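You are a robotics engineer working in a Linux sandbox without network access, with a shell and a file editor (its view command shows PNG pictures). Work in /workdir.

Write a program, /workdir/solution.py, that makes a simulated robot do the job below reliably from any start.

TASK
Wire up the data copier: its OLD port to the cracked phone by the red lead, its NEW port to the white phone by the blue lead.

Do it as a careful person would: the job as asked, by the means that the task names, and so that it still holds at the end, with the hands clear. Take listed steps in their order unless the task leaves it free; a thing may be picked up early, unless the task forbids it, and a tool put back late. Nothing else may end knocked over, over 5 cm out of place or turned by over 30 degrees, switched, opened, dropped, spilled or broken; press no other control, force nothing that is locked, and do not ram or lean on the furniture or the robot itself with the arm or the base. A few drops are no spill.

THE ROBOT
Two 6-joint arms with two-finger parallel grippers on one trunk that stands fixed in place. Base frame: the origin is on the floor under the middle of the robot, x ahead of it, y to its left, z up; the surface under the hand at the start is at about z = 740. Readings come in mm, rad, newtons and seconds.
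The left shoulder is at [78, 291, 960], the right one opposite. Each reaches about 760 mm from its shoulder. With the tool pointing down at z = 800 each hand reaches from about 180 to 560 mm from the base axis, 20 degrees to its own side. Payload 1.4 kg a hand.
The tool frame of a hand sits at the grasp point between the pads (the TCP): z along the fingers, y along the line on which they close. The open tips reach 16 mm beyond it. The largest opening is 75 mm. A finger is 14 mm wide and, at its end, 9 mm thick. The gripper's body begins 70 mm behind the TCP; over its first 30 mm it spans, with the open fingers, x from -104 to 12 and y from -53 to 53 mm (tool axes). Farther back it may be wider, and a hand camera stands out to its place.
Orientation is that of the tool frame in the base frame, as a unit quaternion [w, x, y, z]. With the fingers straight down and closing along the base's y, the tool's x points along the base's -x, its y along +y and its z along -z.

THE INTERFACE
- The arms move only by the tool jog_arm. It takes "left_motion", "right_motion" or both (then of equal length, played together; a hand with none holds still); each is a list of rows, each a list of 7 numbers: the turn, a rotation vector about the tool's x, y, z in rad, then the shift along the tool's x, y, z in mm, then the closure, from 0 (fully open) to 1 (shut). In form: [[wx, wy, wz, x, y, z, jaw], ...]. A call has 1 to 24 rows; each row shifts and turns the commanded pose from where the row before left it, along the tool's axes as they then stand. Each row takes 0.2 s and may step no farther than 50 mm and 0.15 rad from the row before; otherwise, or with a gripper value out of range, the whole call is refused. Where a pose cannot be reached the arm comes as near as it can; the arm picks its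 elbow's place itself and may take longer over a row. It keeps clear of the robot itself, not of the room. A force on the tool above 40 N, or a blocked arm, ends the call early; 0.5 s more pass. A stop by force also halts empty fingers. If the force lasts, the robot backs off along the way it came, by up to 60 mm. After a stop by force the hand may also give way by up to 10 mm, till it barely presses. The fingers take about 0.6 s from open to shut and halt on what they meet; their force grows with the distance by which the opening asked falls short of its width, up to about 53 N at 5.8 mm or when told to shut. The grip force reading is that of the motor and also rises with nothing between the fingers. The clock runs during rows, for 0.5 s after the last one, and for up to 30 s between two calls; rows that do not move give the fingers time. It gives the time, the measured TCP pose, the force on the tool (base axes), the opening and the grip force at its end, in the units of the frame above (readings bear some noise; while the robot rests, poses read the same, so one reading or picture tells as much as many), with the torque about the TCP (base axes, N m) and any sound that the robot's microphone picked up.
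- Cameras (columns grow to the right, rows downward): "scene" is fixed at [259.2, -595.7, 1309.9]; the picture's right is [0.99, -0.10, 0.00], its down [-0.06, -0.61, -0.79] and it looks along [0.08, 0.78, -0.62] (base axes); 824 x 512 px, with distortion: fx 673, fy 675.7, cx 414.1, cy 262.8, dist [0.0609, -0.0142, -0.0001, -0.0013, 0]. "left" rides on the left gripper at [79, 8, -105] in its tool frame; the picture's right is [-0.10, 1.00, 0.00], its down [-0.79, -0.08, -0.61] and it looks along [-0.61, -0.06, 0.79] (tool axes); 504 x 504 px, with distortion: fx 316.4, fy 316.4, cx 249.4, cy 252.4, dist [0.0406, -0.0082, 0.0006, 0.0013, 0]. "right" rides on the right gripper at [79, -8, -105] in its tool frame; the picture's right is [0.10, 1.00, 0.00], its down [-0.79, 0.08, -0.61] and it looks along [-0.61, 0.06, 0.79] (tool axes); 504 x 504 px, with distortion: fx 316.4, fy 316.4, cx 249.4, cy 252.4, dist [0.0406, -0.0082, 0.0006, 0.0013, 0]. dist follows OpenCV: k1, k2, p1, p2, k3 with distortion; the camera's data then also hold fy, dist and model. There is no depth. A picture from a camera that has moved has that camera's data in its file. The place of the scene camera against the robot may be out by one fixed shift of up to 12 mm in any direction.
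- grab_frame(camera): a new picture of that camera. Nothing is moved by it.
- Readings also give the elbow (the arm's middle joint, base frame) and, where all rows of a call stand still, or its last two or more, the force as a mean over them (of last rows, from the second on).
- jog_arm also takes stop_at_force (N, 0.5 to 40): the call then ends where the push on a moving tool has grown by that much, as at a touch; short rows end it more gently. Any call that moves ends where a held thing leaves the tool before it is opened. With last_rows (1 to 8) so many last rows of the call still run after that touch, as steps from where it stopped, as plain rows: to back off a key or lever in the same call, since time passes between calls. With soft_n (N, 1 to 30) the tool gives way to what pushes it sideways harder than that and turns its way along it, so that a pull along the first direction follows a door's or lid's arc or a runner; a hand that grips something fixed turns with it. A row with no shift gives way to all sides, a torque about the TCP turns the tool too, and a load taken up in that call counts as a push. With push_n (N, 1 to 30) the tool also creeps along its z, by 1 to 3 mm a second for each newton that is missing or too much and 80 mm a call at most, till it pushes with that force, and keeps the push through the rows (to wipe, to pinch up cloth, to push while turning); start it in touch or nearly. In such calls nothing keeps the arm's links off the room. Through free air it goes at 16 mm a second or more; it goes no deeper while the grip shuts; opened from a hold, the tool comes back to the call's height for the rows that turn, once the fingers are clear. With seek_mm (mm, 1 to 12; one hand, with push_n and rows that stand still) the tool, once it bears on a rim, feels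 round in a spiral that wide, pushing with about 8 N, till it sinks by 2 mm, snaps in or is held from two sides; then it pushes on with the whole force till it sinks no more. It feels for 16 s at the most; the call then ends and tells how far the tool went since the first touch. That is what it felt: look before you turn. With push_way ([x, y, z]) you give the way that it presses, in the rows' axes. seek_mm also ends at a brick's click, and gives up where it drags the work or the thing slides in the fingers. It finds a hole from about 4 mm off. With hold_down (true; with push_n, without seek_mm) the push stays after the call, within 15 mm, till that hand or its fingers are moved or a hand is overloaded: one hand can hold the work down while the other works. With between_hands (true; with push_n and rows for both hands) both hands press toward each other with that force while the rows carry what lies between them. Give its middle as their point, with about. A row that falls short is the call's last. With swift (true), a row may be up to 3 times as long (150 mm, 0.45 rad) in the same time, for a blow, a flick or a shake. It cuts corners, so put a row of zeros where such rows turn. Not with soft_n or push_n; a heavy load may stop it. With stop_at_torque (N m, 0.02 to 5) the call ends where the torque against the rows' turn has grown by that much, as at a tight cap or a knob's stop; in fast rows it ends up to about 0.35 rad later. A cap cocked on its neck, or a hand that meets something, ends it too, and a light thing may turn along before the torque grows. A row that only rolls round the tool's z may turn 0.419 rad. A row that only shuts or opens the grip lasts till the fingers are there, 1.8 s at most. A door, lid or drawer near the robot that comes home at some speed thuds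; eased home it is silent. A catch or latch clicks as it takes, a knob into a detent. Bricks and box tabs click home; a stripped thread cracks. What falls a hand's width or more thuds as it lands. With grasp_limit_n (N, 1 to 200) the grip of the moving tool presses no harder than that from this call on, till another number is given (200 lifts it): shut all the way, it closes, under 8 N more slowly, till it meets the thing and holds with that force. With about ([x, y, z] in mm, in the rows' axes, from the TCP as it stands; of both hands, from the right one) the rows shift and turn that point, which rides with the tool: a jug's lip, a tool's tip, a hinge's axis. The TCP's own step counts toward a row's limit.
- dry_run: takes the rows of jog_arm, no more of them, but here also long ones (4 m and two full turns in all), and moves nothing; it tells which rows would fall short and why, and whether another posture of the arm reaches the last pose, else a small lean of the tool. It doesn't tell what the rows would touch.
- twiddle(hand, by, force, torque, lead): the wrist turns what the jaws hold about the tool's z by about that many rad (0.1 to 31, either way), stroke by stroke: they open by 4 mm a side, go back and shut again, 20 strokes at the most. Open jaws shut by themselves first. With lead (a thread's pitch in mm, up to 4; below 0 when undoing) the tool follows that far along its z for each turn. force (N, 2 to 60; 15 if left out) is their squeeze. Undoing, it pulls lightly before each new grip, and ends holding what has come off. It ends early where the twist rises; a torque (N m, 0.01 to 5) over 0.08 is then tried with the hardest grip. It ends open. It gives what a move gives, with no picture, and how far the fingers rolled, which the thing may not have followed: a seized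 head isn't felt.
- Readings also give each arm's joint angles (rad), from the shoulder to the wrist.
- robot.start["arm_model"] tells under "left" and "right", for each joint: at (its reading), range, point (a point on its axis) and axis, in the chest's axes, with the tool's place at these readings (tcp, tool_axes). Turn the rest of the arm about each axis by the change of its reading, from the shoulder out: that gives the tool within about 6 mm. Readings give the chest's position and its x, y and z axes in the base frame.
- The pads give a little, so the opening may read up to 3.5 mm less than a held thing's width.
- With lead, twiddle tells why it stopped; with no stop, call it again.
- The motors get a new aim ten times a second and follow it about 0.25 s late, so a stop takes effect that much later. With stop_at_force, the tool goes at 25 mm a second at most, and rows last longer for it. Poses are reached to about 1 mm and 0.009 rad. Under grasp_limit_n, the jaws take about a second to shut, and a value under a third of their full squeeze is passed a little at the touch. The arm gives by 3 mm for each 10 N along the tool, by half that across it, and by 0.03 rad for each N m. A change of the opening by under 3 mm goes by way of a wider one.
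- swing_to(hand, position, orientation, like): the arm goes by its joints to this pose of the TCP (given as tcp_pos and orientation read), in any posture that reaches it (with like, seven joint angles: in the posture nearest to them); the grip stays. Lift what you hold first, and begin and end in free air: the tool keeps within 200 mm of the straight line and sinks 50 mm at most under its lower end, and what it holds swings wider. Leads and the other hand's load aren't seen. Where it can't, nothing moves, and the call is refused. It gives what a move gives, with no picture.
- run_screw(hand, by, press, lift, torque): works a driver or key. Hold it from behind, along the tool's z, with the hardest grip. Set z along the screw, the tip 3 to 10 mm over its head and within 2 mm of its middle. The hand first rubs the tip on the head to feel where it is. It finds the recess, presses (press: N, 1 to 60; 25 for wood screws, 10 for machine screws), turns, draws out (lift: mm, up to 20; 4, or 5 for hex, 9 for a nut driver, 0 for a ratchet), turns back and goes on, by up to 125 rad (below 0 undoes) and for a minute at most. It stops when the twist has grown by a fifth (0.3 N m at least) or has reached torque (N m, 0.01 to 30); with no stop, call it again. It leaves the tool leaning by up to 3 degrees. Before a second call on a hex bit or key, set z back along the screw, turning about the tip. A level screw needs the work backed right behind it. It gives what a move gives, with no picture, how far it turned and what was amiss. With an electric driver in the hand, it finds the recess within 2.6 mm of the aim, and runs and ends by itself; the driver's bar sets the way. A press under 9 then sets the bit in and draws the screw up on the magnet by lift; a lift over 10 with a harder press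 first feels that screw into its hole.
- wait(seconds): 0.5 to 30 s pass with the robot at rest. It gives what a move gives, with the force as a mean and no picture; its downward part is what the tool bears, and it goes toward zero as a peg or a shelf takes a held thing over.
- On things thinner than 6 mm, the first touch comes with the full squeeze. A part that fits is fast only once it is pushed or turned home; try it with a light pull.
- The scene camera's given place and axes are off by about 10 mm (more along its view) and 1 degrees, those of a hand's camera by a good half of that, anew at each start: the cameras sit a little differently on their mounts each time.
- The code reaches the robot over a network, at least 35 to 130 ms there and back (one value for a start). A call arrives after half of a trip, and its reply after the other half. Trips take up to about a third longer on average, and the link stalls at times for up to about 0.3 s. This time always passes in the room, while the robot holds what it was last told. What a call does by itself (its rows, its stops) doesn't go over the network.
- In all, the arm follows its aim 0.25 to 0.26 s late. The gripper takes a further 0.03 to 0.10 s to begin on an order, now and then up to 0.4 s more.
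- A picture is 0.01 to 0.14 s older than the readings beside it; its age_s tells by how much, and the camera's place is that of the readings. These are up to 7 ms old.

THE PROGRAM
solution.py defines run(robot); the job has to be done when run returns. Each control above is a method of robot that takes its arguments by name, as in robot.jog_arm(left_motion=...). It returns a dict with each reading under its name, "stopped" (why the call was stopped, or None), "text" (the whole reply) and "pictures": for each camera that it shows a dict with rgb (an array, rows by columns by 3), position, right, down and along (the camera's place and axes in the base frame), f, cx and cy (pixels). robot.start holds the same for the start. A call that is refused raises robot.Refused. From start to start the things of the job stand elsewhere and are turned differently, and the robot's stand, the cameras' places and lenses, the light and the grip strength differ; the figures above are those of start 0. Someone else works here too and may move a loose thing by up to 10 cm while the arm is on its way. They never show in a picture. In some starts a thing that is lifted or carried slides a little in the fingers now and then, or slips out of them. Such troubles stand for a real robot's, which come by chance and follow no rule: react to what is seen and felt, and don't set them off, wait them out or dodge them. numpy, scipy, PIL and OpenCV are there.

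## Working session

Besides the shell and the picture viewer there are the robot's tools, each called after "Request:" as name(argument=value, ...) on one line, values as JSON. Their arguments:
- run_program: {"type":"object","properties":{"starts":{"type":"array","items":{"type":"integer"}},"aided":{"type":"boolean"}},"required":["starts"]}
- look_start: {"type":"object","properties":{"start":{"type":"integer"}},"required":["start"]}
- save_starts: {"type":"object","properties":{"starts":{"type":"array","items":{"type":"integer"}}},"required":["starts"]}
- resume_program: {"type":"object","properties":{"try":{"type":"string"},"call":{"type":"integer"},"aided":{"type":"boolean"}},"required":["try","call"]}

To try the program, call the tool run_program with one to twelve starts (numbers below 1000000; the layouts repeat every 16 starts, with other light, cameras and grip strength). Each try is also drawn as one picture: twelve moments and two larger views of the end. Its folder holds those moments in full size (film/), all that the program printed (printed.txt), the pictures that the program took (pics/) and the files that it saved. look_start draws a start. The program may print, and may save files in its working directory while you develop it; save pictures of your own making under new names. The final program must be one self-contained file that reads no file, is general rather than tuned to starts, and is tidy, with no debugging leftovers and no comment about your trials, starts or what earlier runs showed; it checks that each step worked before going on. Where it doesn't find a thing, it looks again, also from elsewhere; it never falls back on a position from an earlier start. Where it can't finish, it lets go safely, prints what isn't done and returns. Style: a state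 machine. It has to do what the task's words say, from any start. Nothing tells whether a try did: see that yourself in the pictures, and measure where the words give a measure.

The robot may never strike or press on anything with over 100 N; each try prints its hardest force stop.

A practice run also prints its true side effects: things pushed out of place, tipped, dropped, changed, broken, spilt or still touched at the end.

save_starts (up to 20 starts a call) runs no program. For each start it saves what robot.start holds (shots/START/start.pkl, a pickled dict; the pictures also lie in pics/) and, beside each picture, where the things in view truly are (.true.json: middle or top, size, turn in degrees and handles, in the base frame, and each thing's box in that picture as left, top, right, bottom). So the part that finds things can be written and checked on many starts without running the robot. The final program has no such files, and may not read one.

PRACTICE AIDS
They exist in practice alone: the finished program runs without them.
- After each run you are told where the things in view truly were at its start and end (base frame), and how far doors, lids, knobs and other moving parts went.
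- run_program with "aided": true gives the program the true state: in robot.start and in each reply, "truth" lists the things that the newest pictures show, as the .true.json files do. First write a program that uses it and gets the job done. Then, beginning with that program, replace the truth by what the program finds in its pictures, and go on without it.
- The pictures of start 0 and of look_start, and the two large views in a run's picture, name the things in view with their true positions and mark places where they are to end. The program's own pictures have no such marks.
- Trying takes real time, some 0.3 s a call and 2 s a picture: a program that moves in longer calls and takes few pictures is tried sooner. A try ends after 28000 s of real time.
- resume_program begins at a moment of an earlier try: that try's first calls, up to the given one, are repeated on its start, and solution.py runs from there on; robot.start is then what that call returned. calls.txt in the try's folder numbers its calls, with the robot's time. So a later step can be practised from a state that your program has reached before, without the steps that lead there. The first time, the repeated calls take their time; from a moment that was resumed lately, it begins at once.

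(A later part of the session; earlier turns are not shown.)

```bash
cd /workdir && pkill -f t45b; mkdir -p old/v9 && cp geom.py arm.py models.py vis.py world.py sight.py plan.py rig.py job.py old/v9/; python3 final.py && sed -n '1,30p' solution.py && sed -n '/^# ---- The job/,$p' solution.py
```

```text
False 120 1706 lines
"""Wires up the data copier: OLD port to the cracked phone by the red lead, NEW port to the white phone by the blue.

The hand cameras find the copier, the phones and the plugs by fitting the outlines of their shapes, and these same
fits tell where the arms truly are. A state machine (Job) then takes each plug, guides it to its port by sight and
touch, rocks it home and checks it by sound, by a light pull and by sight. Lengths are in mm and angles in rad; a
pose is a 4 x 4 matrix.
"""
import copy
from collections import namedtuple
from functools import lru_cache
from itertools import chain, islice, product

import cv2
import numpy as np
from scipy.spatial import ConvexHull
from scipy.spatial.transform import Rotation as Rot


# ---- Poses -----------------------------------------------------------------------------------------------------------

TABLE_Z = 740.0
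DEGREE = np.pi / 180


def rotation(vector):
    return cv2.Rodrigues(np.asarray(vector, float))[0]


def frame(position=(0, 0, 0), axes=np.eye(3)):
    pose = np.eye(4)
# ---- The job ---------------------------------------------------------------------------------------------------------

ROUNDS = 7       # times that a plug may be taken up
TOUCH = 3.0      # N with which a tip feels for its port
TUG = 3.0        # N of the light pull that tries a plug
ROLL, PITCH, YAW = 2 * DEGREE * np.eye(3)
PUSHES = ((12, PITCH), (14, YAW), (14, ROLL), (16, PITCH), (18, YAW), (18, ROLL), (20, PITCH), (23, YAW), (23, PITCH))


class Job:
    """A state machine: each state is a method that gives the next state."""

    def __init__(self, robot):
        self.robot, self.world = robot, World(robot.start)
        self.hands = {side: Hand(robot, self.world, side) for side in SIDES}
        self.name = self.grip = self.hold = self.towing = self.origin = None
        self.rounds, self.setbacks, self.faults, self.hands_seen = dict.fromkeys(PLUGS, 0), 0, [], set()

    def run(self, state):
        while state:
            try:
                state = state()
            except Exception as setback:  # a failed check, a refused call or a fit that broke down
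                print(f'{self.name or "survey"}: {setback}')
                self.setbacks += 1
                state = self.recover if self.setbacks < 10 else self.withdraw if self.setbacks == 10 else self.report

    # Looking

    @property
    def hand(self):
        return self.hands[self.world.side]

    def use(self, side):
        """Puts this arm to work, with the other one out of its way."""
        if side != self.world.side:
            self.hand.travel(REST[self.world.side])
            self.world.side = side

    def study(self, picture):
        """Learns from a picture of the hand at work where its camera and the devices are."""
        world = self.world
        if world.side not in self.hands_seen and not world.held and sight_hand(world, picture):
            self.hands_seen.add(world.side)
        register(world, picture)
        if not self.surveyed():
            sight_devices(world, picture)
        return picture

    def surveyed(self):
        return all(name in self.world.poses for name in DEVICES)

    def look(self):
        side = self.world.side
        return self.study(Picture(self.robot.grab_frame(camera=side)['pictures'][side]))

    def go_to_view(self, side, tool):
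        """Takes an open hand to this pose; tells whether there was a clear way."""
        try:
            self.use(side)
            self.hand.jaw = 0.0
            self.hand.go(tool)
        except NoWay:
            return False
        return True

    def views(self, points, distance=250, each=1):
        """Takes pictures of these points on the table, one after the other."""
        for point in points:
            sides = sorted(SIDES, key=lambda side: side != self.world.side)
            poses = view_poses(self.world, np.r_[point[:2], TABLE_Z], distance, sides)
            yield from islice((self.look() for side, tool in poses if self.go_to_view(side, tool)), each)

    def find(self, name):
        """Looks for a plug: where it was last seen, in its port, then all along the devices."""
        world, port = self.world, self.world.port(name)
        last = world.poses.setdefault(name, laid_flat(port @ frame((-100, 0, 0)), PLUGS[name].kind))
        places = [(x, y, 0) for x in (-110, -20, -200) for y in (0, 120, -120, 240, -240)]
        for picture in self.views([last[:3, 3], *apply(port, places)]):
            if self.sight_in_port(picture, name) or name in sight_lying(world, picture, PLUGS[name].colour):
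                return True
        return False

    def sight_in_port(self, picture, name):
        return sight_near(self.world, picture, name, (self.world.port(name) @ frame((-2, 0, 0)), IN_PORT, 0))

    def seen_home(self, picture, name):
        """Whether the picture shows this plug all the way in its port."""
        world = self.world
        if not self.sight_in_port(picture, name):
            return False
        depth, *_, yaw = offset(world.port(name), world.poses[name])
        return depth > -1.4 and abs(yaw) < 2.5 * DEGREE

    # Holding

    def gripping(self):
        return bool(self.world.held) and self.hand.width > PLUGS[self.name].kind.width / 2

    def check_grip(self):
        if not self.gripping():
            raise Setback('the plug is not between the fingers')

    def watch(self, must_see=False):
        """Measures the held plug against the devices; gives the place of its tip."""
        self.check_grip()
        world = self.world
        if not sight_near(world, self.look(), self.name, (self.hold, IN_HAND, 0), (self.hold, SLID, 15)) and must_see:
            raise Setback('the plug is not seen in the fingers')
        if np.linalg.norm(offset(self.hold, world.poses[self.name]) * (1, 0, 1, 0, 30, 0)) > 2.5:
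            self.hold = world.poses[self.name]
        return self.tip_place()

    def feel_face(self):
        """Like watch, with the tip on the face: the touch tells how far along the line of sight the plug sits."""
        world, place = self.world, self.watch()
        sight = self.tip() - world.poses[world.side, 'mount'][:3, 3]
        deepest = 2.0 if np.abs(place[1:]).max() > 2 else 3.0
        inward = world.port(self.name)[:3, 0] @ world.tool()[:3, :3]
        share = (np.clip(place[0], 0.7, deepest) - place[0]) / (inward @ sight)
        self.hold = world.poses[self.name] = frame(share * sight) @ world.poses[self.name]
        return self.tip_place()

    def held_grip(self):
        return Grip(self.world.side, inverse(self.world.poses[self.name]), PLUGS[self.name].kind.width + 14)

    def tip(self):
        """The tip of the held plug in the tool frame."""
        return apply(self.world.poses[self.name], (PLUGS[self.name].kind.shell_length, 0, 0))

    def tip_place(self):
        """Where the tip is against the port's mouth: how deep, how far left and how high."""
        return apply(inverse(self.world.port(self.name)) @ self.world.tool(), self.tip())

    def at_port(self):
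        place = self.tip_place()
        return place[0] > -3 and np.abs(place).max() < 15

    def aim(self, place, lean=(0, 0, 0)):
        return port_pose(self.world, self.name, self.held_grip(), place, lean)

    def pressing(self, place, newtons, lean=(0, 0, 0)):
        """The command under which the tip, at this place, pushes along the port."""
        return self.hand.command_for(self.aim(place, lean), newtons * self.world.port(self.name)[:3, 0], self.tip())

    def rock(self, place, newtons, lean):
        """Pushes while rocking the plug to and fro about its tip, then eases off."""
        way = [self.pressing(place, newtons, way * lean) for way in (0, 1, 1, -1, -1, 1, 1, -1, -1, 0)]
        self.hand.play(way + [self.pressing(place, TOUCH)], 45)

    def snapped(self):
        return self.hand.heard.rfind('snap') > self.hand.heard.rfind('pop')

    def let_go(self):
        """Opens the fingers and lifts them off the plug."""
        world, hand = self.world, self.hand
        if world.held:
            pose, world.held = world.pose(self.name), None
            world.place(self.name, pose, LYING)
        hand.set_opening(max(hand.width, PLUGS[self.name].kind.width + 14))
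        hand.steer(raised(world.tool(), 35), 12)

    def rank(self, name):
        """The red lead goes first, and of a lead the end with less room, since moving one end moves the other."""
        return PLUGS[name].colour != RED, self.world.port(name)[0, 3]

    def pending(self, name):
        return name not in self.world.seated and self.rounds[name] < ROUNDS

    def too_early(self):
        """Whether the other end of the lead at hand is to go in before this one."""
        partner = PLUGS[self.name].partner
        return self.pending(partner) and self.rank(partner) < self.rank(self.name)

    def go_on(self):
        """The state in which to go on with a plug that is held in free air."""
        return self.tow if self.setbacks < 3 else self.set_down

    # States

    def begin(self):
        """Reads the start's pictures and moves the left arm aside."""
        for self.world.side in ('right', 'left'):
            self.study(Picture(self.robot.start['pictures'][self.world.side]))
        self.use('right')
        return self.survey

    def survey(self):
        """Finds the three devices, and measures from above how near they stand to the arms' plate."""
        world = self.world
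        self.use('right')
        self.hand.go(OVERVIEW)
        picture = self.look()
        sight_plate(world, picture)
        if self.surveyed():
            for colour in (RED, BLUE):
                sight_lying(world, picture, colour)
            return self.make_room
        scene = Picture(self.robot.start['pictures']['scene'])
        hints = [pose[:3, 3] for pose in copier_guesses(scene, scene.told)]
        for _ in self.views(hints + list(product((420, 560), (0, -200, 200))), 340, each=2):
            if self.surveyed():
                return self.survey
        print('The copier and the two phones were not all found.')
        return self.withdraw

    def make_room(self):
        """Takes up the wide blue plug if it lies where the red lead, once it is in, would bar the fingers."""
        world, name = self.world, 'wide blue plug'
        self.name = name
        if self.find(name) and not any(useful_grips(at_turn_of(world, name), name, [])):
            self.grip = next(useful_grips(world, name, []), None)
            if self.grip and self.find(PLUGS[name].partner):
                return self.grasp
        return self.choose

    def choose(self):
        """Takes the next plug."""
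        for name in sorted(PLUGS, key=self.rank):
            if self.pending(name):
                self.name, self.grip, self.setbacks = name, None, 0
                self.rounds[name] += 1
                return self.locate
        return self.inspect

    def locate(self):
        """Finds the lead's loose plugs and a grip. One that is out of reach is to be drawn out by the other."""
        world, ends = self.world, (PLUGS[self.name].partner, self.name)
        unseen = [end for end in ends if end not in world.seated and not self.find(end)]
        self.name, self.grip, self.towing = plan_take(world, self.name, unseen, self.faults)
        world.seated.discard(self.name)
        if not self.grip:
            raise Setback('neither end of the lead can be taken')
        if self.grip.side != world.side:
            self.use(self.grip.side)
            self.find(self.name)
        return self.grasp

    def grasp(self):
        """Comes down on the plug, looking again at each step, and takes it."""
        world, name, kind = self.world, self.name, PLUGS[self.name].kind
        self.use(self.grip.side)
        hand, lying = self.hand, on_table(world.poses[name])
        pose, low = laid_flat(world.poses[name], kind) if lying else world.poses[name], -1.5 * lying
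        hand.jaw = 1 - self.grip.opening / 75
        hand.go(raised(pose @ self.grip.tool, 55))
        for turn, height in enumerate((30, 12, low, low, 5, low, 5, low, None)):
            picture, before = self.look(), pose
            if lying:
                seen = sight_flat(world, picture, name, pose)
            else:
                seen = sight_near(world, picture, name, (pose, IN_PORT, 12))
            if not seen and name not in sight_lying(world, picture, PLUGS[name].colour):
                raise Setback('the plug is no longer where it was')
            pose = laid_flat(world.poses[name], kind) if lying else world.poses[name]
            if np.linalg.norm(offset(before, pose) * (1, 1, 0, 0, 0, 60)) > 25:
                raise Setback('the plug has been moved')
            miss = (inverse(pose) @ world.tool() - self.grip.tool)[:3, 3] + (0.9, 0, 0)  # rather too far back
            if height is None or (np.abs(miss) < np.array([2.8, 3.5, 1.1]) * (1 + 0.2 * max(0, turn - 3))).all():
                break
            hand.steer(raised(pose @ self.grip.tool, height), 8 if height > 0 else 3)
        if (np.abs(miss) > (5, 7, 3.5)).any():
            raise Setback('the hand does not get to the plug')
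        hand.set_opening(0)
        propped = world.poses[name][2, 0] < -np.sin(8 * DEGREE)
        self.hold, world.held = squared(kind, inverse(world.tool()) @ (world.poses[name] if propped else pose)), name
        self.origin = pose if lying else None
        world.place(name, self.hold, IN_HAND)
        self.check_grip()
        if not lying:
            return self.draw_out if self.towing else self.seat
        hand.steer(raised(world.tool(), 30))
        self.watch(must_see=True)
        return self.tow

    def tow(self):
        """Draws the lead's other end, if it is stranded, out to where a hand can take it."""
        tow, self.towing = self.towing, None
        if tow:
            self.hand.go(tow.goal @ self.grip.tool, 15)
            self.world.poses[PLUGS[self.name].partner] = tow.arrival
            self.watch()
        return self.set_down if self.too_early() else self.carry

    def carry(self):
        """Brings the tip before the port in steps that shrink, so that the joints' friction is learned."""
        self.hand.heard = ''
        for place in APPROACH:
            if not can_insert(self.world, self.name, self.held_grip(), gap=-2.0, spare=0.04):
                return self.set_down
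            if place == APPROACH[0]:
                self.hand.go(self.aim(place), 20)
            else:
                self.hand.steer(self.aim(place))
            self.watch()
        return self.enter

    def enter(self):
        """Slides the tip over the face, pressing lightly, till the port's mouth catches it, and rocks it in."""
        aim = np.zeros(3)
        self.hand.play([self.pressing(aim, TOUCH)], 8)
        place = self.feel_face()
        face, catches = place[0], 0
        for turn in range(18):
            near = np.abs(place[1:]).max() < 2
            caught = near and place[0] > min(face + 0.6, 2.5)
            catches += caught
            if caught and turn and (place[0] > 3.5 or self.snapped() or catches > 6):
                return self.seat
            aim[1:] = 0.6 * aim[1:] - place[1:] if caught else aim[1:] - np.clip(2 * place[1:], -3, 3)
            if np.abs(place[1:]).max() > 10 or np.abs(aim).max() > 16:
                break
            if near or np.abs(aim).max() > 7:
                self.rock((place[0], *aim[1:]), 10 if caught else 7, (PITCH, YAW)[turn % 2])
            else:
                self.hand.play([self.pressing(aim, TOUCH)], 8)
            place = self.watch()
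        raise Setback('the tip did not find the port')

    def seat(self):
        """Rocks the plug home, pushing harder each time, and once more after it has snapped in."""
        place = self.tip_place()
        for newtons, lean in PUSHES:
            last = self.snapped()
            self.rock((place[0] + 1, 0, 0), newtons, lean)
            place = self.watch()
            astray = place[0] < 3 or np.abs(place[1:]).max() > 2.5
            if self.snapped() and (last or astray):
                return self.release
            if astray:
                raise Setback('the tip has left the port')
        if not self.snapped() and place[0] < PLUGS[self.name].kind.shell_length - 0.8:
            raise Setback('the plug did not snap in')
        return self.release

    def release(self):
        """Tries the plug with a light pull, lets go of it and sees that it stays."""
        world, depth = self.world, self.tip_place()[0]
        self.hand.heard = ''
        self.hand.play([self.pressing((depth, 0, 0), newtons) for newtons in (-TUG, -TUG, 0)], 15)
        if 'pop' in self.hand.heard or self.watch()[0] < depth - 2:
            raise Setback('the plug came out again')
        self.let_go()
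        pictures = chain([self.look()], self.views([world.port(self.name)[:3, 3]], 200, 2))
        if any(self.seen_home(picture, self.name) for picture in pictures):
            world.poses[self.name] = world.port(self.name)
            world.seated.add(self.name)
        return self.choose

    def draw_out(self):
        """Draws the held plug back from its port."""
        for newtons in (0, 3, 6, 9, 12, 16):
            tugs = [self.pressing((-8, 0, 0), -newtons, way * YAW) for way in (1, -1, 1)]
            self.hand.play(tugs + [self.pressing((-8, 0, 0), 0)], 45)
            if self.watch()[0] < -3:
                self.hand.steer(self.aim(APPROACH[0]))
                return self.go_on()
        raise Setback('the plug does not come out')

    def set_down(self):
        """Lays the plug down for a better grip, or to wait for the lead's other end; failing that, where it lay."""
        world, hand, name, grip = self.world, self.hand, self.name, self.held_grip()
        places = waiting_places(world, name) if self.too_early() else table_places(world, name)
        places = [place for place in places if can_grasp(world, name, place, grip, 2)]
        place = next(chain(handy_places(world, name, places), places), self.origin)
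        if place is None:
            raise Setback('there is no place to lay the plug')
        hand.go(raised(place @ grip.tool, 20), 20)
        for height in (8, 0):
            self.watch()
            hand.steer(raised(place @ self.held_grip().tool, height), 4)
        self.let_go()
        return self.choose

    def recover(self):
        """After a setback: tries the port again, then lays the plug down; an empty hand rises and starts anew."""
        if not self.surveyed():
            return self.survey
        if self.grip and self.setbacks == 1:
            self.faults.append(self.grip)
        if self.gripping() and self.setbacks < 6:
            return self.draw_out if self.at_port() else self.go_on()
        if self.gripping() and self.setbacks < 8 and not self.at_port():
            self.hand.steer(raised(self.world.tool(), TABLE_Z + 5 - self.world.pose(self.name)[2, 3]))
        if self.name:
            self.let_go()
        return self.choose

    def inspect(self):
        """Looks once more at each plug that was pushed home, and takes up again any that is not."""
        world, sure = self.world, set()
        for name in PLUGS:
            for picture in self.views([world.port(name)[:3, 3]] if name in world.seated - sure else [], 200, 3):
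                if self.seen_home(picture, name):
                    sure.add(name)
                    break
        undone, world.seated = world.seated - sure, sure
        return self.choose if undone else self.withdraw

    def withdraw(self):
        """Takes the hands clear, back to where they began."""
        self.use('right')
        for side in ('right', 'left'):
            self.hands[side].jaw = 0.0
            self.hands[side].travel(self.world.chains[side].zero)
        return self.report

    def report(self):
        for name, plug in PLUGS.items():
            if name not in self.world.seated:
                print(f'Not done: the {name} is not in the {plug.device}.')
        if len(self.world.seated) == len(PLUGS):
            print('All four plugs are home.')


def squared(kind, hold):
    """A plug's pose in the tool frame once the fingers have centred it and turned it parallel to them."""
    across = np.array([0, np.sign(hold[1, 1]), 0])
    along = np.cross(across, hold[:3, 2])
    along /= np.linalg.norm(along)
    shoulder = apply(hold, (-kind.grip, 0, 0)) * (1, 0, 1) + (kind.grip + kind.creep * abs(hold[1, 0])) * along
    return frame(shoulder, np.c_[along, across, np.cross(along, across)])


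def run(robot):
    job = Job(robot)
    job.run(job.begin)
```

```bash
cd /workdir && ls && wc -l solution.py && md5sum solution.py
```

```text
arm.py
ba.py
ba2.py
cal0.py
calls.py
crops.py
dev.py
e1.py
e1r.py
e2r.py
e3r.py
ev.sh
exp.sh
explib.py
fault.py
final.py
geo.py
geom.py
head.txt
job.py
mk.sh
models.py
mont.py
off.py
old
pic.py
pics
plan.py
plot.py
rep.py
rig.py
runs
scramble.py
seg.sh
shapes.py
shots
show.py
sight.py
solution.py
st1.py
st2.py
st3.py
st4.py
st5.py
st6.py
start0
t1.py
t10.py
t11.py
t12.py
t13.py
t14.py
t15.py
t16.py
t17.py
t18.py
t19.py
t2.py
t20.py
t21.py
t22.py
t23.py
t24.py
t25.py
t26.py
t27.py
t28.py
t29.py
t3.py
t30.py
t31.py
t32.py
t33.py
t34.py
t35.py
t36.py
t37.py
t38.py
t39.py
t4.py
t40.py
t41.py
t42.py
t43.py
t44.py
t45.py
t45b.py
t46.py
t47.py
t48.py
t49.py
t5.py
t50.py
t6.py
t7.py
t8.py
t9.py
tmp
torq.py
tr.py
trace.py.txt
vis.py
world.py
x1.py
x2.py
1706 solution.py
064051f66f61e9f9bf7ea31d0d06b2d7  solution.py
```

```bash
cd /workdir && sed -n 1,420p solution.py
```

```text
"""Wires up the data copier: OLD port to the cracked phone by the red lead, NEW port to the white phone by the blue.

The hand cameras find the copier, the phones and the plugs by fitting the outlines of their shapes, and these same
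fits tell where the arms truly are. A state machine (Job) then takes each plug, guides it to its port by sight and
touch, rocks it home and checks it by sound, by a light pull and by sight. Lengths are in mm and angles in rad; a
pose is a 4 x 4 matrix.
"""
import copy
from collections import namedtuple
from functools import lru_cache
from itertools import chain, islice, product

import cv2
import numpy as np
from scipy.spatial import ConvexHull
from scipy.spatial.transform import Rotation as Rot


# ---- Poses -----------------------------------------------------------------------------------------------------------

TABLE_Z = 740.0
DEGREE = np.pi / 180


def rotation(vector):
    return cv2.Rodrigues(np.asarray(vector, float))[0]


def frame(position=(0, 0, 0), axes=np.eye(3)):
    pose = np.eye(4)
    pose[:3, :3], pose[:3, 3] = axes, position
    return pose


def axes_from(rows):
    """The rotation whose x, y and z axes are nearest to these three vectors."""
    return Rot.from_matrix(np.array(rows, float).T).as_matrix()


def inverse(pose):
    return frame(-pose[:3, :3].T @ pose[:3, 3], pose[:3, :3].T)


def apply(pose, points):
    return np.asarray(points, float) @ pose[:3, :3].T + pose[:3, 3]


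def nudge(pose, step):
    """The pose shifted by step[:3] and turned by step[3:], both in its own axes."""
    return pose @ frame(step[:3], rotation(step[3:]))


def offset(pose, other):
    """The step that nudges pose into other."""
    between = inverse(pose) @ other
    return np.r_[between[:3, 3], Rot.from_matrix(between[:3, :3]).as_rotvec()]


def level(x, y, z, yaw):
    return frame((x, y, z), rotation((0, 0, yaw)))


def yaw_of(pose):
    return float(np.arctan2(pose[1, 0], pose[0, 0]))


def raised(pose, height):
    return frame((0, 0, height)) @ pose


def apart(pose, other):
    """How far apart two poses are, seen from above."""
    return np.linalg.norm(pose[:2, 3] - other[:2, 3])


# ---- The arms' kinematics --------------------------------------------------------------------------------------------

class Chain:
    """Forward and inverse kinematics of one arm."""

    def __init__(self, start, side):
        model = start['arm_model'][side]
        chest = frame(start['chest position'], axes_from(start['chest axes']))
        self.live = [i for i, (low, high) in enumerate(model['range']) if high > low]
        self.points = apply(chest, np.array(model['point'])[self.live])
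        self.axes = np.array(model['axis'])[self.live] @ chest[:3, :3].T
        self.axes /= np.linalg.norm(self.axes, axis=1)[:, None]
        self.zero = np.array(model['at'])[self.live]
        self.limits = np.array(model['range'])[self.live]
        self.tool = chest @ frame(model['tcp'], axes_from(model['tool_axes']))

    def walk(self, joints):
        """The tool's pose, and a point and the direction of each joint's axis."""
        moved, points, axes = np.eye(4), [], []
        for point, axis, angle in zip(self.points, self.axes, joints - self.zero):
            points.append(apply(moved, point))
            axes.append(moved[:3, :3] @ axis)
            turn = rotation(axis * angle)
            moved = moved @ frame(point - turn @ point, turn)
        return moved @ self.tool, np.array(points), np.array(axes)

    def pose(self, joints):
        return self.walk(joints)[0]

    def jacobian(self, joints):
        """The tool's pose and its motion, in its own axes, for each joint's turn."""
        tool, points, axes = self.walk(joints)
        return tool, np.hstack([np.cross(axes, tool[:3, 3] - points) @ tool[:3, :3], axes @ tool[:3, :3]]).T

    def facing(self, point):
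        """A middling posture whose arm points toward this place."""
        now, wanted = self.tool[:2, 3] - self.points[0, :2], point[:2] - self.points[0, :2]
        turn = np.arctan2(now[0] * wanted[1] - now[1] * wanted[0], now @ wanted)
        return np.array([self.zero[0] + turn * self.axes[0, 2], 0.6, 1.6, 0.5, 1.57, 0.0])

    def solve(self, target):
        """The joints that bring the tool to this pose, and how far they miss it."""
        joints, scale = self.facing(target[:3, 3]), np.array([1, 1, 1, 200, 200, 200])
        for _ in range(30):
            tool, slopes = self.jacobian(joints)
            error, slopes = offset(tool, target) * scale, slopes * scale[:, None]
            if np.abs(error).max() < 0.01:
                break
            step = np.linalg.solve(slopes.T @ slopes + 25 * np.eye(6), slopes.T @ error)
            joints += step * min(1, 0.3 / np.abs(step).max())
        return joints, float(np.abs(error).max())


# ---- The shapes of the things ----------------------------------------------------------------------------------------

TABLE, UNKNOWN, METAL, BLACK, SCREEN, WHITE, RED, BLUE, FINGER, IGNORE = range(10)  # the finishes of surfaces

# A plug is held `grip` behind its shoulder. Fingers that close askew squeeze it forward by `creep` times the sine.
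PlugKind = namedtuple('PlugKind', 'length width height shell_length shell_width shell_height grip creep')
WIDE = PlugKind(30, 17, 9, 10, 12, 4.5, 21, 11)
SMALL = PlugKind(26, 13, 8, 8, 8.3, 2.6, 11, 0)

Plug = namedtuple('Plug', 'kind colour device port partner')
PLUGS = {
    'wide red plug': Plug(WIDE, RED, 'copier', (0, 32, 38.8), 'small red plug'),  # the OLD port
    'small red plug': Plug(SMALL, RED, 'cracked phone', (0, 0, 33.7), 'wide red plug'),
    'wide blue plug': Plug(WIDE, BLUE, 'copier', (0, -32, 38.8), 'small blue plug'),  # the NEW port
    'small blue plug': Plug(SMALL, BLUE, 'white phone', (0, 0, 33.7), 'wide blue plug'),
}
DEVICES = ('copier', 'cracked phone', 'white phone')
SIDES = ('left', 'right')


class Solid:
    """A convex part of a thing; weight tells how much its outline counts in a fit."""

    def __init__(self, vertices, finish, weight=1.0):
        self.vertices, self.finish, self.weight = np.asarray(vertices, float), finish, weight
        self.planes = np.unique(ConvexHull(self.vertices).equations.round(5), axis=0)


def span(middle, half):
    return middle - half, middle + half


def box(xs, ys, zs, corner=0.0, bevel=0.0, upright=2):
    """Vertices of a box, its edges along one axis rounded by corner, the others by bevel."""
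    spans = np.sort(np.array([xs, ys, zs], float), axis=1)
    a, b = [axis for axis in range(3) if axis != upright]
    arc = np.linspace(0, np.pi / 2, 4 if corner > 3 else 3 if corner else 1)
    rings = [(bevel, 0), (0.29 * bevel, 0.29 * bevel), (0, bevel)] if bevel else [(0, 0)]
    points = []
    for (inset, drop), k, i, j, angle in product(rings, (0, 1), (0, 1), (0, 1), arc):
        point = np.full(3, spans[upright, k] + (1 - 2 * k) * drop)
        point[a] = spans[a, i] + (1 - 2 * i) * (corner - (corner - inset) * np.cos(angle))
        point[b] = spans[b, j] + (1 - 2 * j) * (corner - (corner - inset) * np.sin(angle))
        points.append(point)
    return np.array(points)


def rod(first_x, first_radius, last_x, last_radius):
    """Vertices of a cone's stump along x."""
    return [(x, radius * np.cos(turn), radius * np.sin(turn))
            for x, radius in ((first_x, first_radius), (last_x, last_radius)) for turn in np.arange(10) * np.pi / 5]


def copier_solids():
    """Origin: on the table under the middle of the port face; x points into the device."""
    solids = [Solid(box((0, 88.8), span(0, 64.8), (0, 59.9), 1.5, 1.5), BLACK, 0.5),
              Solid(box((-0.05, 0), span(0, 63.4), (2.0, 58.6)), WHITE)]
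    for y, colour in ((32, RED), (-32, BLUE)):
        solids += [Solid(box((-0.1, 0), span(y, 25.0), (21.1, 56.6), 2.8, upright=0), colour),
                   Solid(box((-0.15, 0), span(y, 22.9), (23.2, 54.5), 1.5, upright=0), WHITE),
                   Solid(box((-0.2, 0), span(y, 6.7), span(38.8, 2.9)), BLACK, 3),
                   Solid(box((-0.2, 0), span(y, 15), (3.5, 20.2)), IGNORE, 0),
                   Solid(box((3.7, 29.3), span(y, 24.7), (59.9, 60), 2.5), colour)]
    return solids


def phone_solids(finish):
    """A phone in its holder. Origin: on the table under its port; x points into the phone."""
    solids = [Solid(box((6.5, 153.6), span(0, 45.5), (0, 6.2)), METAL, 0.3),
              Solid(box((14.5, 140), span(0, 29.5), (6.2, 27.2)), BLACK),
              Solid(box((0, 155.5), span(0, 37.8), (27.2, 40.6), 9.9, 1.5), finish),
              Solid(box((3.8, 149.8), span(0, 34.1), (40.6, 40.7)), SCREEN)]
    if finish == BLACK:
        solids += [Solid(box((-0.1, 0), span(0, 5.8), span(33.7, 3.0)), WHITE, 3),
                   Solid(box((-0.2, 0), span(0, 4.3), span(33.7, 1.3)), BLACK, 3)]
    else:
        solids += [Solid(box((-0.2, 0), span(0, 5.0), span(33.7, 1.85)), BLACK, 5)]
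    for side in (1, -1):
        solids += [Solid(box((66.3, 104.8), (side * 38.2, side * 44.7), (6.2, 37.3)), BLACK),
                   Solid(box((69.4, 91.3), (side * 45.5, side * 67.7), (0, 3.2)), METAL)]
    return solids


def plate_solids():
    """The plate on which the arms stand, in the chest's frame; its front is cut into pieces that fit into a view."""
    heights = (-166, -102)
    front = [Solid(box((145, 162), span(y, 35), heights), BLACK, 0.3) for y in range(-385, 420, 70)]
    return [Solid(box((-160, 145), span(0, 420), heights), BLACK, 0)] + front


def plug_solids(kind, colour):
    """Body, metal shell, sleeve and cord. Origin: the middle of the shoulder; x points to the tip."""
    body = box((-kind.length, 0), span(0, kind.width / 2), span(0, kind.height / 2), 2.4, 2.4, upright=0)
    shell = box((0, kind.shell_length), span(0, kind.shell_width / 2), span(0, kind.shell_height / 2))
    return [Solid(body, colour), Solid(shell, METAL, 0.3),
            Solid(rod(-kind.length, 3.3, -kind.length - 8, 2.5), colour, 0.5),
            Solid(rod(-kind.length - 8, 2.6, -kind.length - 14, 3.0), colour, 0)]


def hand_solids(opening):
    """The gripper's body and the fingers, from sections (z, rear x, front x, thickness), in the tool frame."""
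    sections = [(16, 7, -5.3, 2.7), (-11, 7, -26, 7.4), (-55, 7, -57, 25.2), (-58, 7, -104, 25)]
    solids = [Solid(box((-104, 12), (-65, 65), (-110, -55)), IGNORE, 0)]
    for side, (i, weight) in product((1, -1), enumerate((1, 0.3, 0))):
        corners = [(x, side * (opening / 2 + y), z) for z, rear, front, thickness in sections[i:i + 2]
                   for x in (rear, front) for y in (0, thickness)]
        solids.append(Solid(corners, FINGER, weight))
    return solids


SOLIDS = {'plate': plate_solids(), 'copier': copier_solids(),
          'cracked phone': phone_solids(BLACK), 'white phone': phone_solids(WHITE),
          **{name: plug_solids(plug.kind, plug.colour) for name, plug in PLUGS.items()}}


# ---- Outlines in pictures --------------------------------------------------------------------------------------------

TABLE_COLOUR = np.array([99, 131, 106], np.float32)  # pictures are balanced so that the green table looks like this


def contrast_table():
    """For each pair of finishes, the mix of R, G and B that is higher on the first."""
    grey, mix = (1 / 3, 1 / 3, 1 / 3), np.zeros((10, 10, 3))
    rules = [([WHITE, METAL], [BLACK, FINGER], grey),
             ([WHITE], [SCREEN], grey),
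             ([UNKNOWN], [FINGER], grey),
             ([TABLE], [METAL, WHITE, SCREEN], (-0.8, 1.3, -0.5)),
             ([TABLE], [BLACK, FINGER], (-0.5, 1.2, -0.2)),
             ([RED], [TABLE, UNKNOWN, METAL, BLACK, SCREEN, WHITE, FINGER, BLUE], (0.6, -0.4, -0.2)),
             ([BLUE], [TABLE, UNKNOWN, METAL, BLACK, SCREEN, WHITE, FINGER], (-0.4, -0.35, 0.75))]
    for firsts, seconds, weights in rules:
        for first, second in product(firsts, seconds):
            mix[first, second], mix[second, first] = weights, np.negative(weights)
    return mix


CONTRAST = contrast_table()


class Picture:
    """A camera's picture, freed of distortion and colour cast, with masks of what is red and what is blue."""

    def __init__(self, shot):
        lens = np.array([[shot['f'], 0, shot['cx']], [0, shot.get('fy', shot['f']), shot['cy']], [0, 0, 1.0]])
        self.focal, self.centre = lens[[0, 1], [0, 1]], lens[:2, 2]
        self.size = np.array(shot['rgb'].shape[1::-1])
        self.told = frame(shot['position'], axes_from([shot['right'], shot['down'], shot['along']]))
        distortion = np.asarray(shot.get('dist', [0] * 5), float)
        maps = cv2.initUndistortRectifyMap(lens, distortion, None, lens, tuple(self.size), cv2.CV_32FC1)
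        rgb = cv2.remap(np.asarray(shot['rgb'], np.float32), *maps, cv2.INTER_CUBIC, borderMode=cv2.BORDER_REPLICATE)
        self.rgb = cv2.GaussianBlur(rgb, (0, 0), 0.6)
        red, green, blue = cv2.split(self.rgb)
        table = (green > 1.12 * red) & (green > 1.05 * blue) & (green > 25)
        if table.mean() > 0.03:
            self.rgb *= TABLE_COLOUR / np.median(self.rgb[table], axis=0)
        red, green, blue = cv2.split(self.rgb)
        self.masks = {RED: (red > 1.65 * green + 8) & (red > 1.65 * blue + 8),
                      BLUE: (blue > 1.5 * red + 8) & (blue > 1.22 * green + 6)}

    def project(self, points):
        return points[:, :2] / points[:, 2:] * self.focal + self.centre

    def rays(self, pixels):
        pixels = np.asarray(pixels, float).reshape(-1, 2)
        return np.c_[(pixels - self.centre) / self.focal, np.ones(len(pixels))]

    def sample(self, pixels):
        pixels = pixels.astype(np.float32)
        return cv2.remap(self.rgb, pixels[..., 0], pixels[..., 1], cv2.INTER_LINEAR, borderMode=cv2.BORDER_REPLICATE)


def cast(picture, camera, things, pixels):
    """What each pixel should show: the index of the thing and of its solid, its finish and its depth."""
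    rays = picture.rays(pixels)
    sink = -(rays @ camera[2, :3])
    depth = np.where(sink > 0.02, (camera[2, 3] - TABLE_Z + 0.3) / np.maximum(sink, 0.02), 1e5)
    finish = np.where(depth < 1e5, TABLE, UNKNOWN)
    owner = np.full((len(rays), 2), -1)
    for t, (solids, pose) in enumerate(things):
        to_thing = inverse(pose) @ camera
        to_camera, ways = inverse(to_thing), rays @ to_thing[:3, :3].T
        for s, solid in enumerate(solids):
            corners, near = apply(to_camera, solid.vertices), np.arange(len(rays))
            if corners[:, 2].max() < 1:
                continue
            if corners[:, 2].min() > 1:
                outline = picture.project(corners)
                near = np.flatnonzero(((pixels >= outline.min(0)) & (pixels <= outline.max(0))).all(1))
            slope = ways[near] @ solid.planes[:, :3].T
            reach = -(solid.planes @ to_thing[:, 3]) / np.where(slope == 0, 1e-9, slope)
            enter, leave = np.where(slope < 0, reach, 0).max(1), np.where(slope >= 0, reach, 1e6).min(1)
            hit = (enter <= leave) & (enter < depth[near])
            depth[near[hit]], finish[near[hit]], owner[near[hit]] = enter[hit], solid.finish, (t, s)
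    return owner, finish, depth


def rim(picture, to_camera, solid, spacing):
    """Points along a solid's outline, a row for each: its place on the solid, its pixel and its normal."""
    corners = apply(to_camera, solid.vertices)
    if not solid.weight or corners[:, 2].min() < 15:
        return np.zeros((0, 7))
    flat = picture.project(corners)
    ring = cv2.convexHull(flat.astype(np.float32), returnPoints=False).ravel()
    after = np.roll(ring, -1)
    sides = flat[after] - flat[ring]
    lengths = np.maximum(np.linalg.norm(sides, axis=1), 1e-6)
    ends = np.cumsum(lengths)
    marks = np.arange(spacing / 2, min(ends[-1], 4000), spacing)
    k = np.searchsorted(ends, marks)
    share = 1 - (ends[k] - marks) / lengths[k]
    first, last = share * corners[ring[k], 2], (1 - share) * corners[after[k], 2]
    share = (first / (first + last))[:, None]
    local = solid.vertices[ring[k]] * (1 - share) + solid.vertices[after[k]] * share
    return np.c_[local, picture.project(apply(to_camera, local)), sides[k, ::-1] * (1, -1) / lengths[k, None]]


def outline_points(picture, camera, things, wanted, spacing):
    """Points on the visible outlines of the wanted things, with the contrast that each should show."""
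    found = [np.zeros((0, 10))]
    for t in wanted:
        solids, pose = things[t]
        for s, solid in enumerate(solids):
            rows = rim(picture, inverse(camera) @ pose, solid, spacing)
            found.append(np.c_[rows, np.tile([t, s, solid.weight], (len(rows), 1))])
    found = np.vstack(found)
    found = found[((found[:, 3:5] > 4) & (found[:, 3:5] < picture.size - 5)).all(1)]
    local, pixel, normal, source, weight = np.split(found, [3, 5, 7, 9], axis=1)
    along, count = normal[:, ::-1] * (1, -1), len(found)
    probes = [(-0.3, 0), (0.3, 0), (0.3, 1.5), (0.3, -1.5), (3, 0), (-3, 0)]  # pixels outward and sideways
    owner, finish, depth = cast(picture, camera, things, np.vstack([pixel + a * normal + b * along for a, b in probes]))
    owner, finish, depth = owner.reshape(6, count, 2), finish.reshape(6, count), depth.reshape(6, count)
    finish[(finish == TABLE) & (depth > depth[0] + 260)] = UNKNOWN
    mix, thing = CONTRAST[finish[0], finish[1]], owner[:, :, 0]
    keep = (owner[0] == source).all(1) & mix.any(1) & (finish[2] == finish[1]) & (finish[3] == finish[1])
    keep &= ~((thing != thing[0]) & (thing >= 0) & (depth < depth[0] - 3)).any(0)
    columns, rows = pixel.round().astype(int).T
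    for colour, mask in picture.masks.items():
        cord_nearby = cv2.dilate(mask.astype(np.uint8), np.ones((5, 5), np.uint8))[rows, columns] > 0
        keep &= ~cord_nearby | (finish == colour).any(0)
    weight = weight[:, 0] * np.where((finish[4] != finish[1]) | (finish[5] != finish[0]), 0.4, 1)
    points = dict(local=local, pixel=pixel, normal=normal, thing=thing[0], weight=weight, mix=mix)
    return {key: values[keep] for key, values in points.items()}


def find_edges(picture, points, reach):
    """For each outline point, how far along its normal the edge lies, and how sure that is."""
    steps, normal = np.arange(-reach - 1, reach + 1.01, 0.5), points['normal']
    line = points['pixel'][:, None] + steps[None, :, None] * normal[:, None]
    along = (normal[:, ::-1] * (1, -1))[:, None]
    colours = (picture.sample(line) + picture.sample(line + along) + picture.sample(line - along)) / 3
    profile = np.einsum('nkc,nc->nk', colours, points['mix'])
    fall, steps = profile[:, :-2] - profile[:, 2:], steps[1:-1]
    peak = (fall[:, 1:-1] >= fall[:, :-2]) & (fall[:, 1:-1] > fall[:, 2:])
    score = np.where(peak, np.clip(fall[:, 1:-1], 0, 25), 0) * np.exp(-(steps[1:-1] / reach) ** 2)
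    k, n = score.argmax(1) + 1, np.arange(len(fall))
    before, top, after = fall[n, k - 1], fall[n, k], fall[n, k + 1]
    shift = steps[k] + 0.25 * (before - after) / np.minimum(before - 2 * top + after, -1e-6)
    sure = np.where(score.max(1) > 0, np.clip((top - 2.0) / 6.0, 0, 1), 0)
    return np.where(sure > 0, shift, 0), sure


def edge_slopes(picture, points_in_camera, normal):
    """How the edge's place along its normal changes as the point moves in the camera's axes."""
    (x, y, z), (u, v) = points_in_camera.T, (normal * picture.focal).T
    return np.c_[u / z, v / z, -(u * x + v * y) / z ** 2]


def best_shift(picture, points, reach):
    """The shift in the picture, by up to reach pixels, at which the outline fits best."""
    smooth, pad = cv2.GaussianBlur(picture.rgb, (0, 0), 1.2), int(reach)
    across, down = (np.pad(cv2.Sobel(smooth, -1, *order, scale=0.125), ((pad, pad), (pad, pad), (0, 0)))
                    for order in ((1, 0), (0, 1)))
    normals, mixes = points['normal'].astype(np.float32), points['mix'].astype(np.float32)
    total = np.zeros((2 * pad + 1, 2 * pad + 1), np.float32)
    for (u, v), (nx, ny), mix in zip(points['pixel'].round().astype(int), normals, mixes):
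        window = np.s_[v:v + 2 * pad + 1, u:u + 2 * pad + 1]
        dx, dy = across[window] @ mix, down[window] @ mix
        total += np.clip(-(dx * nx + dy * ny) - np.abs(dx * ny - dy * nx), 0, 5)
    v, u = np.unravel_index(total.argmax(), total.shape)
    return np.array([u - pad, v - pad])


# ---- What is known of the world --------------------------------------------------------------------------------------

ARM_PARTS = [(side, part) for side in SIDES for part in ('joints', 'base', 'play', 'mount')]
BLOCKS = {name: np.arange(6 * i, 6 * i + 6) for i, name in enumerate([*ARM_PARTS, *SOLIDS])}


def spread(mm, degrees):
    """Standard deviations of a pose, from one or three numbers each for shift and turn."""
    return np.r_[np.broadcast_to(mm, 3), np.broadcast_to(degrees, 3) * DEGREE]
```

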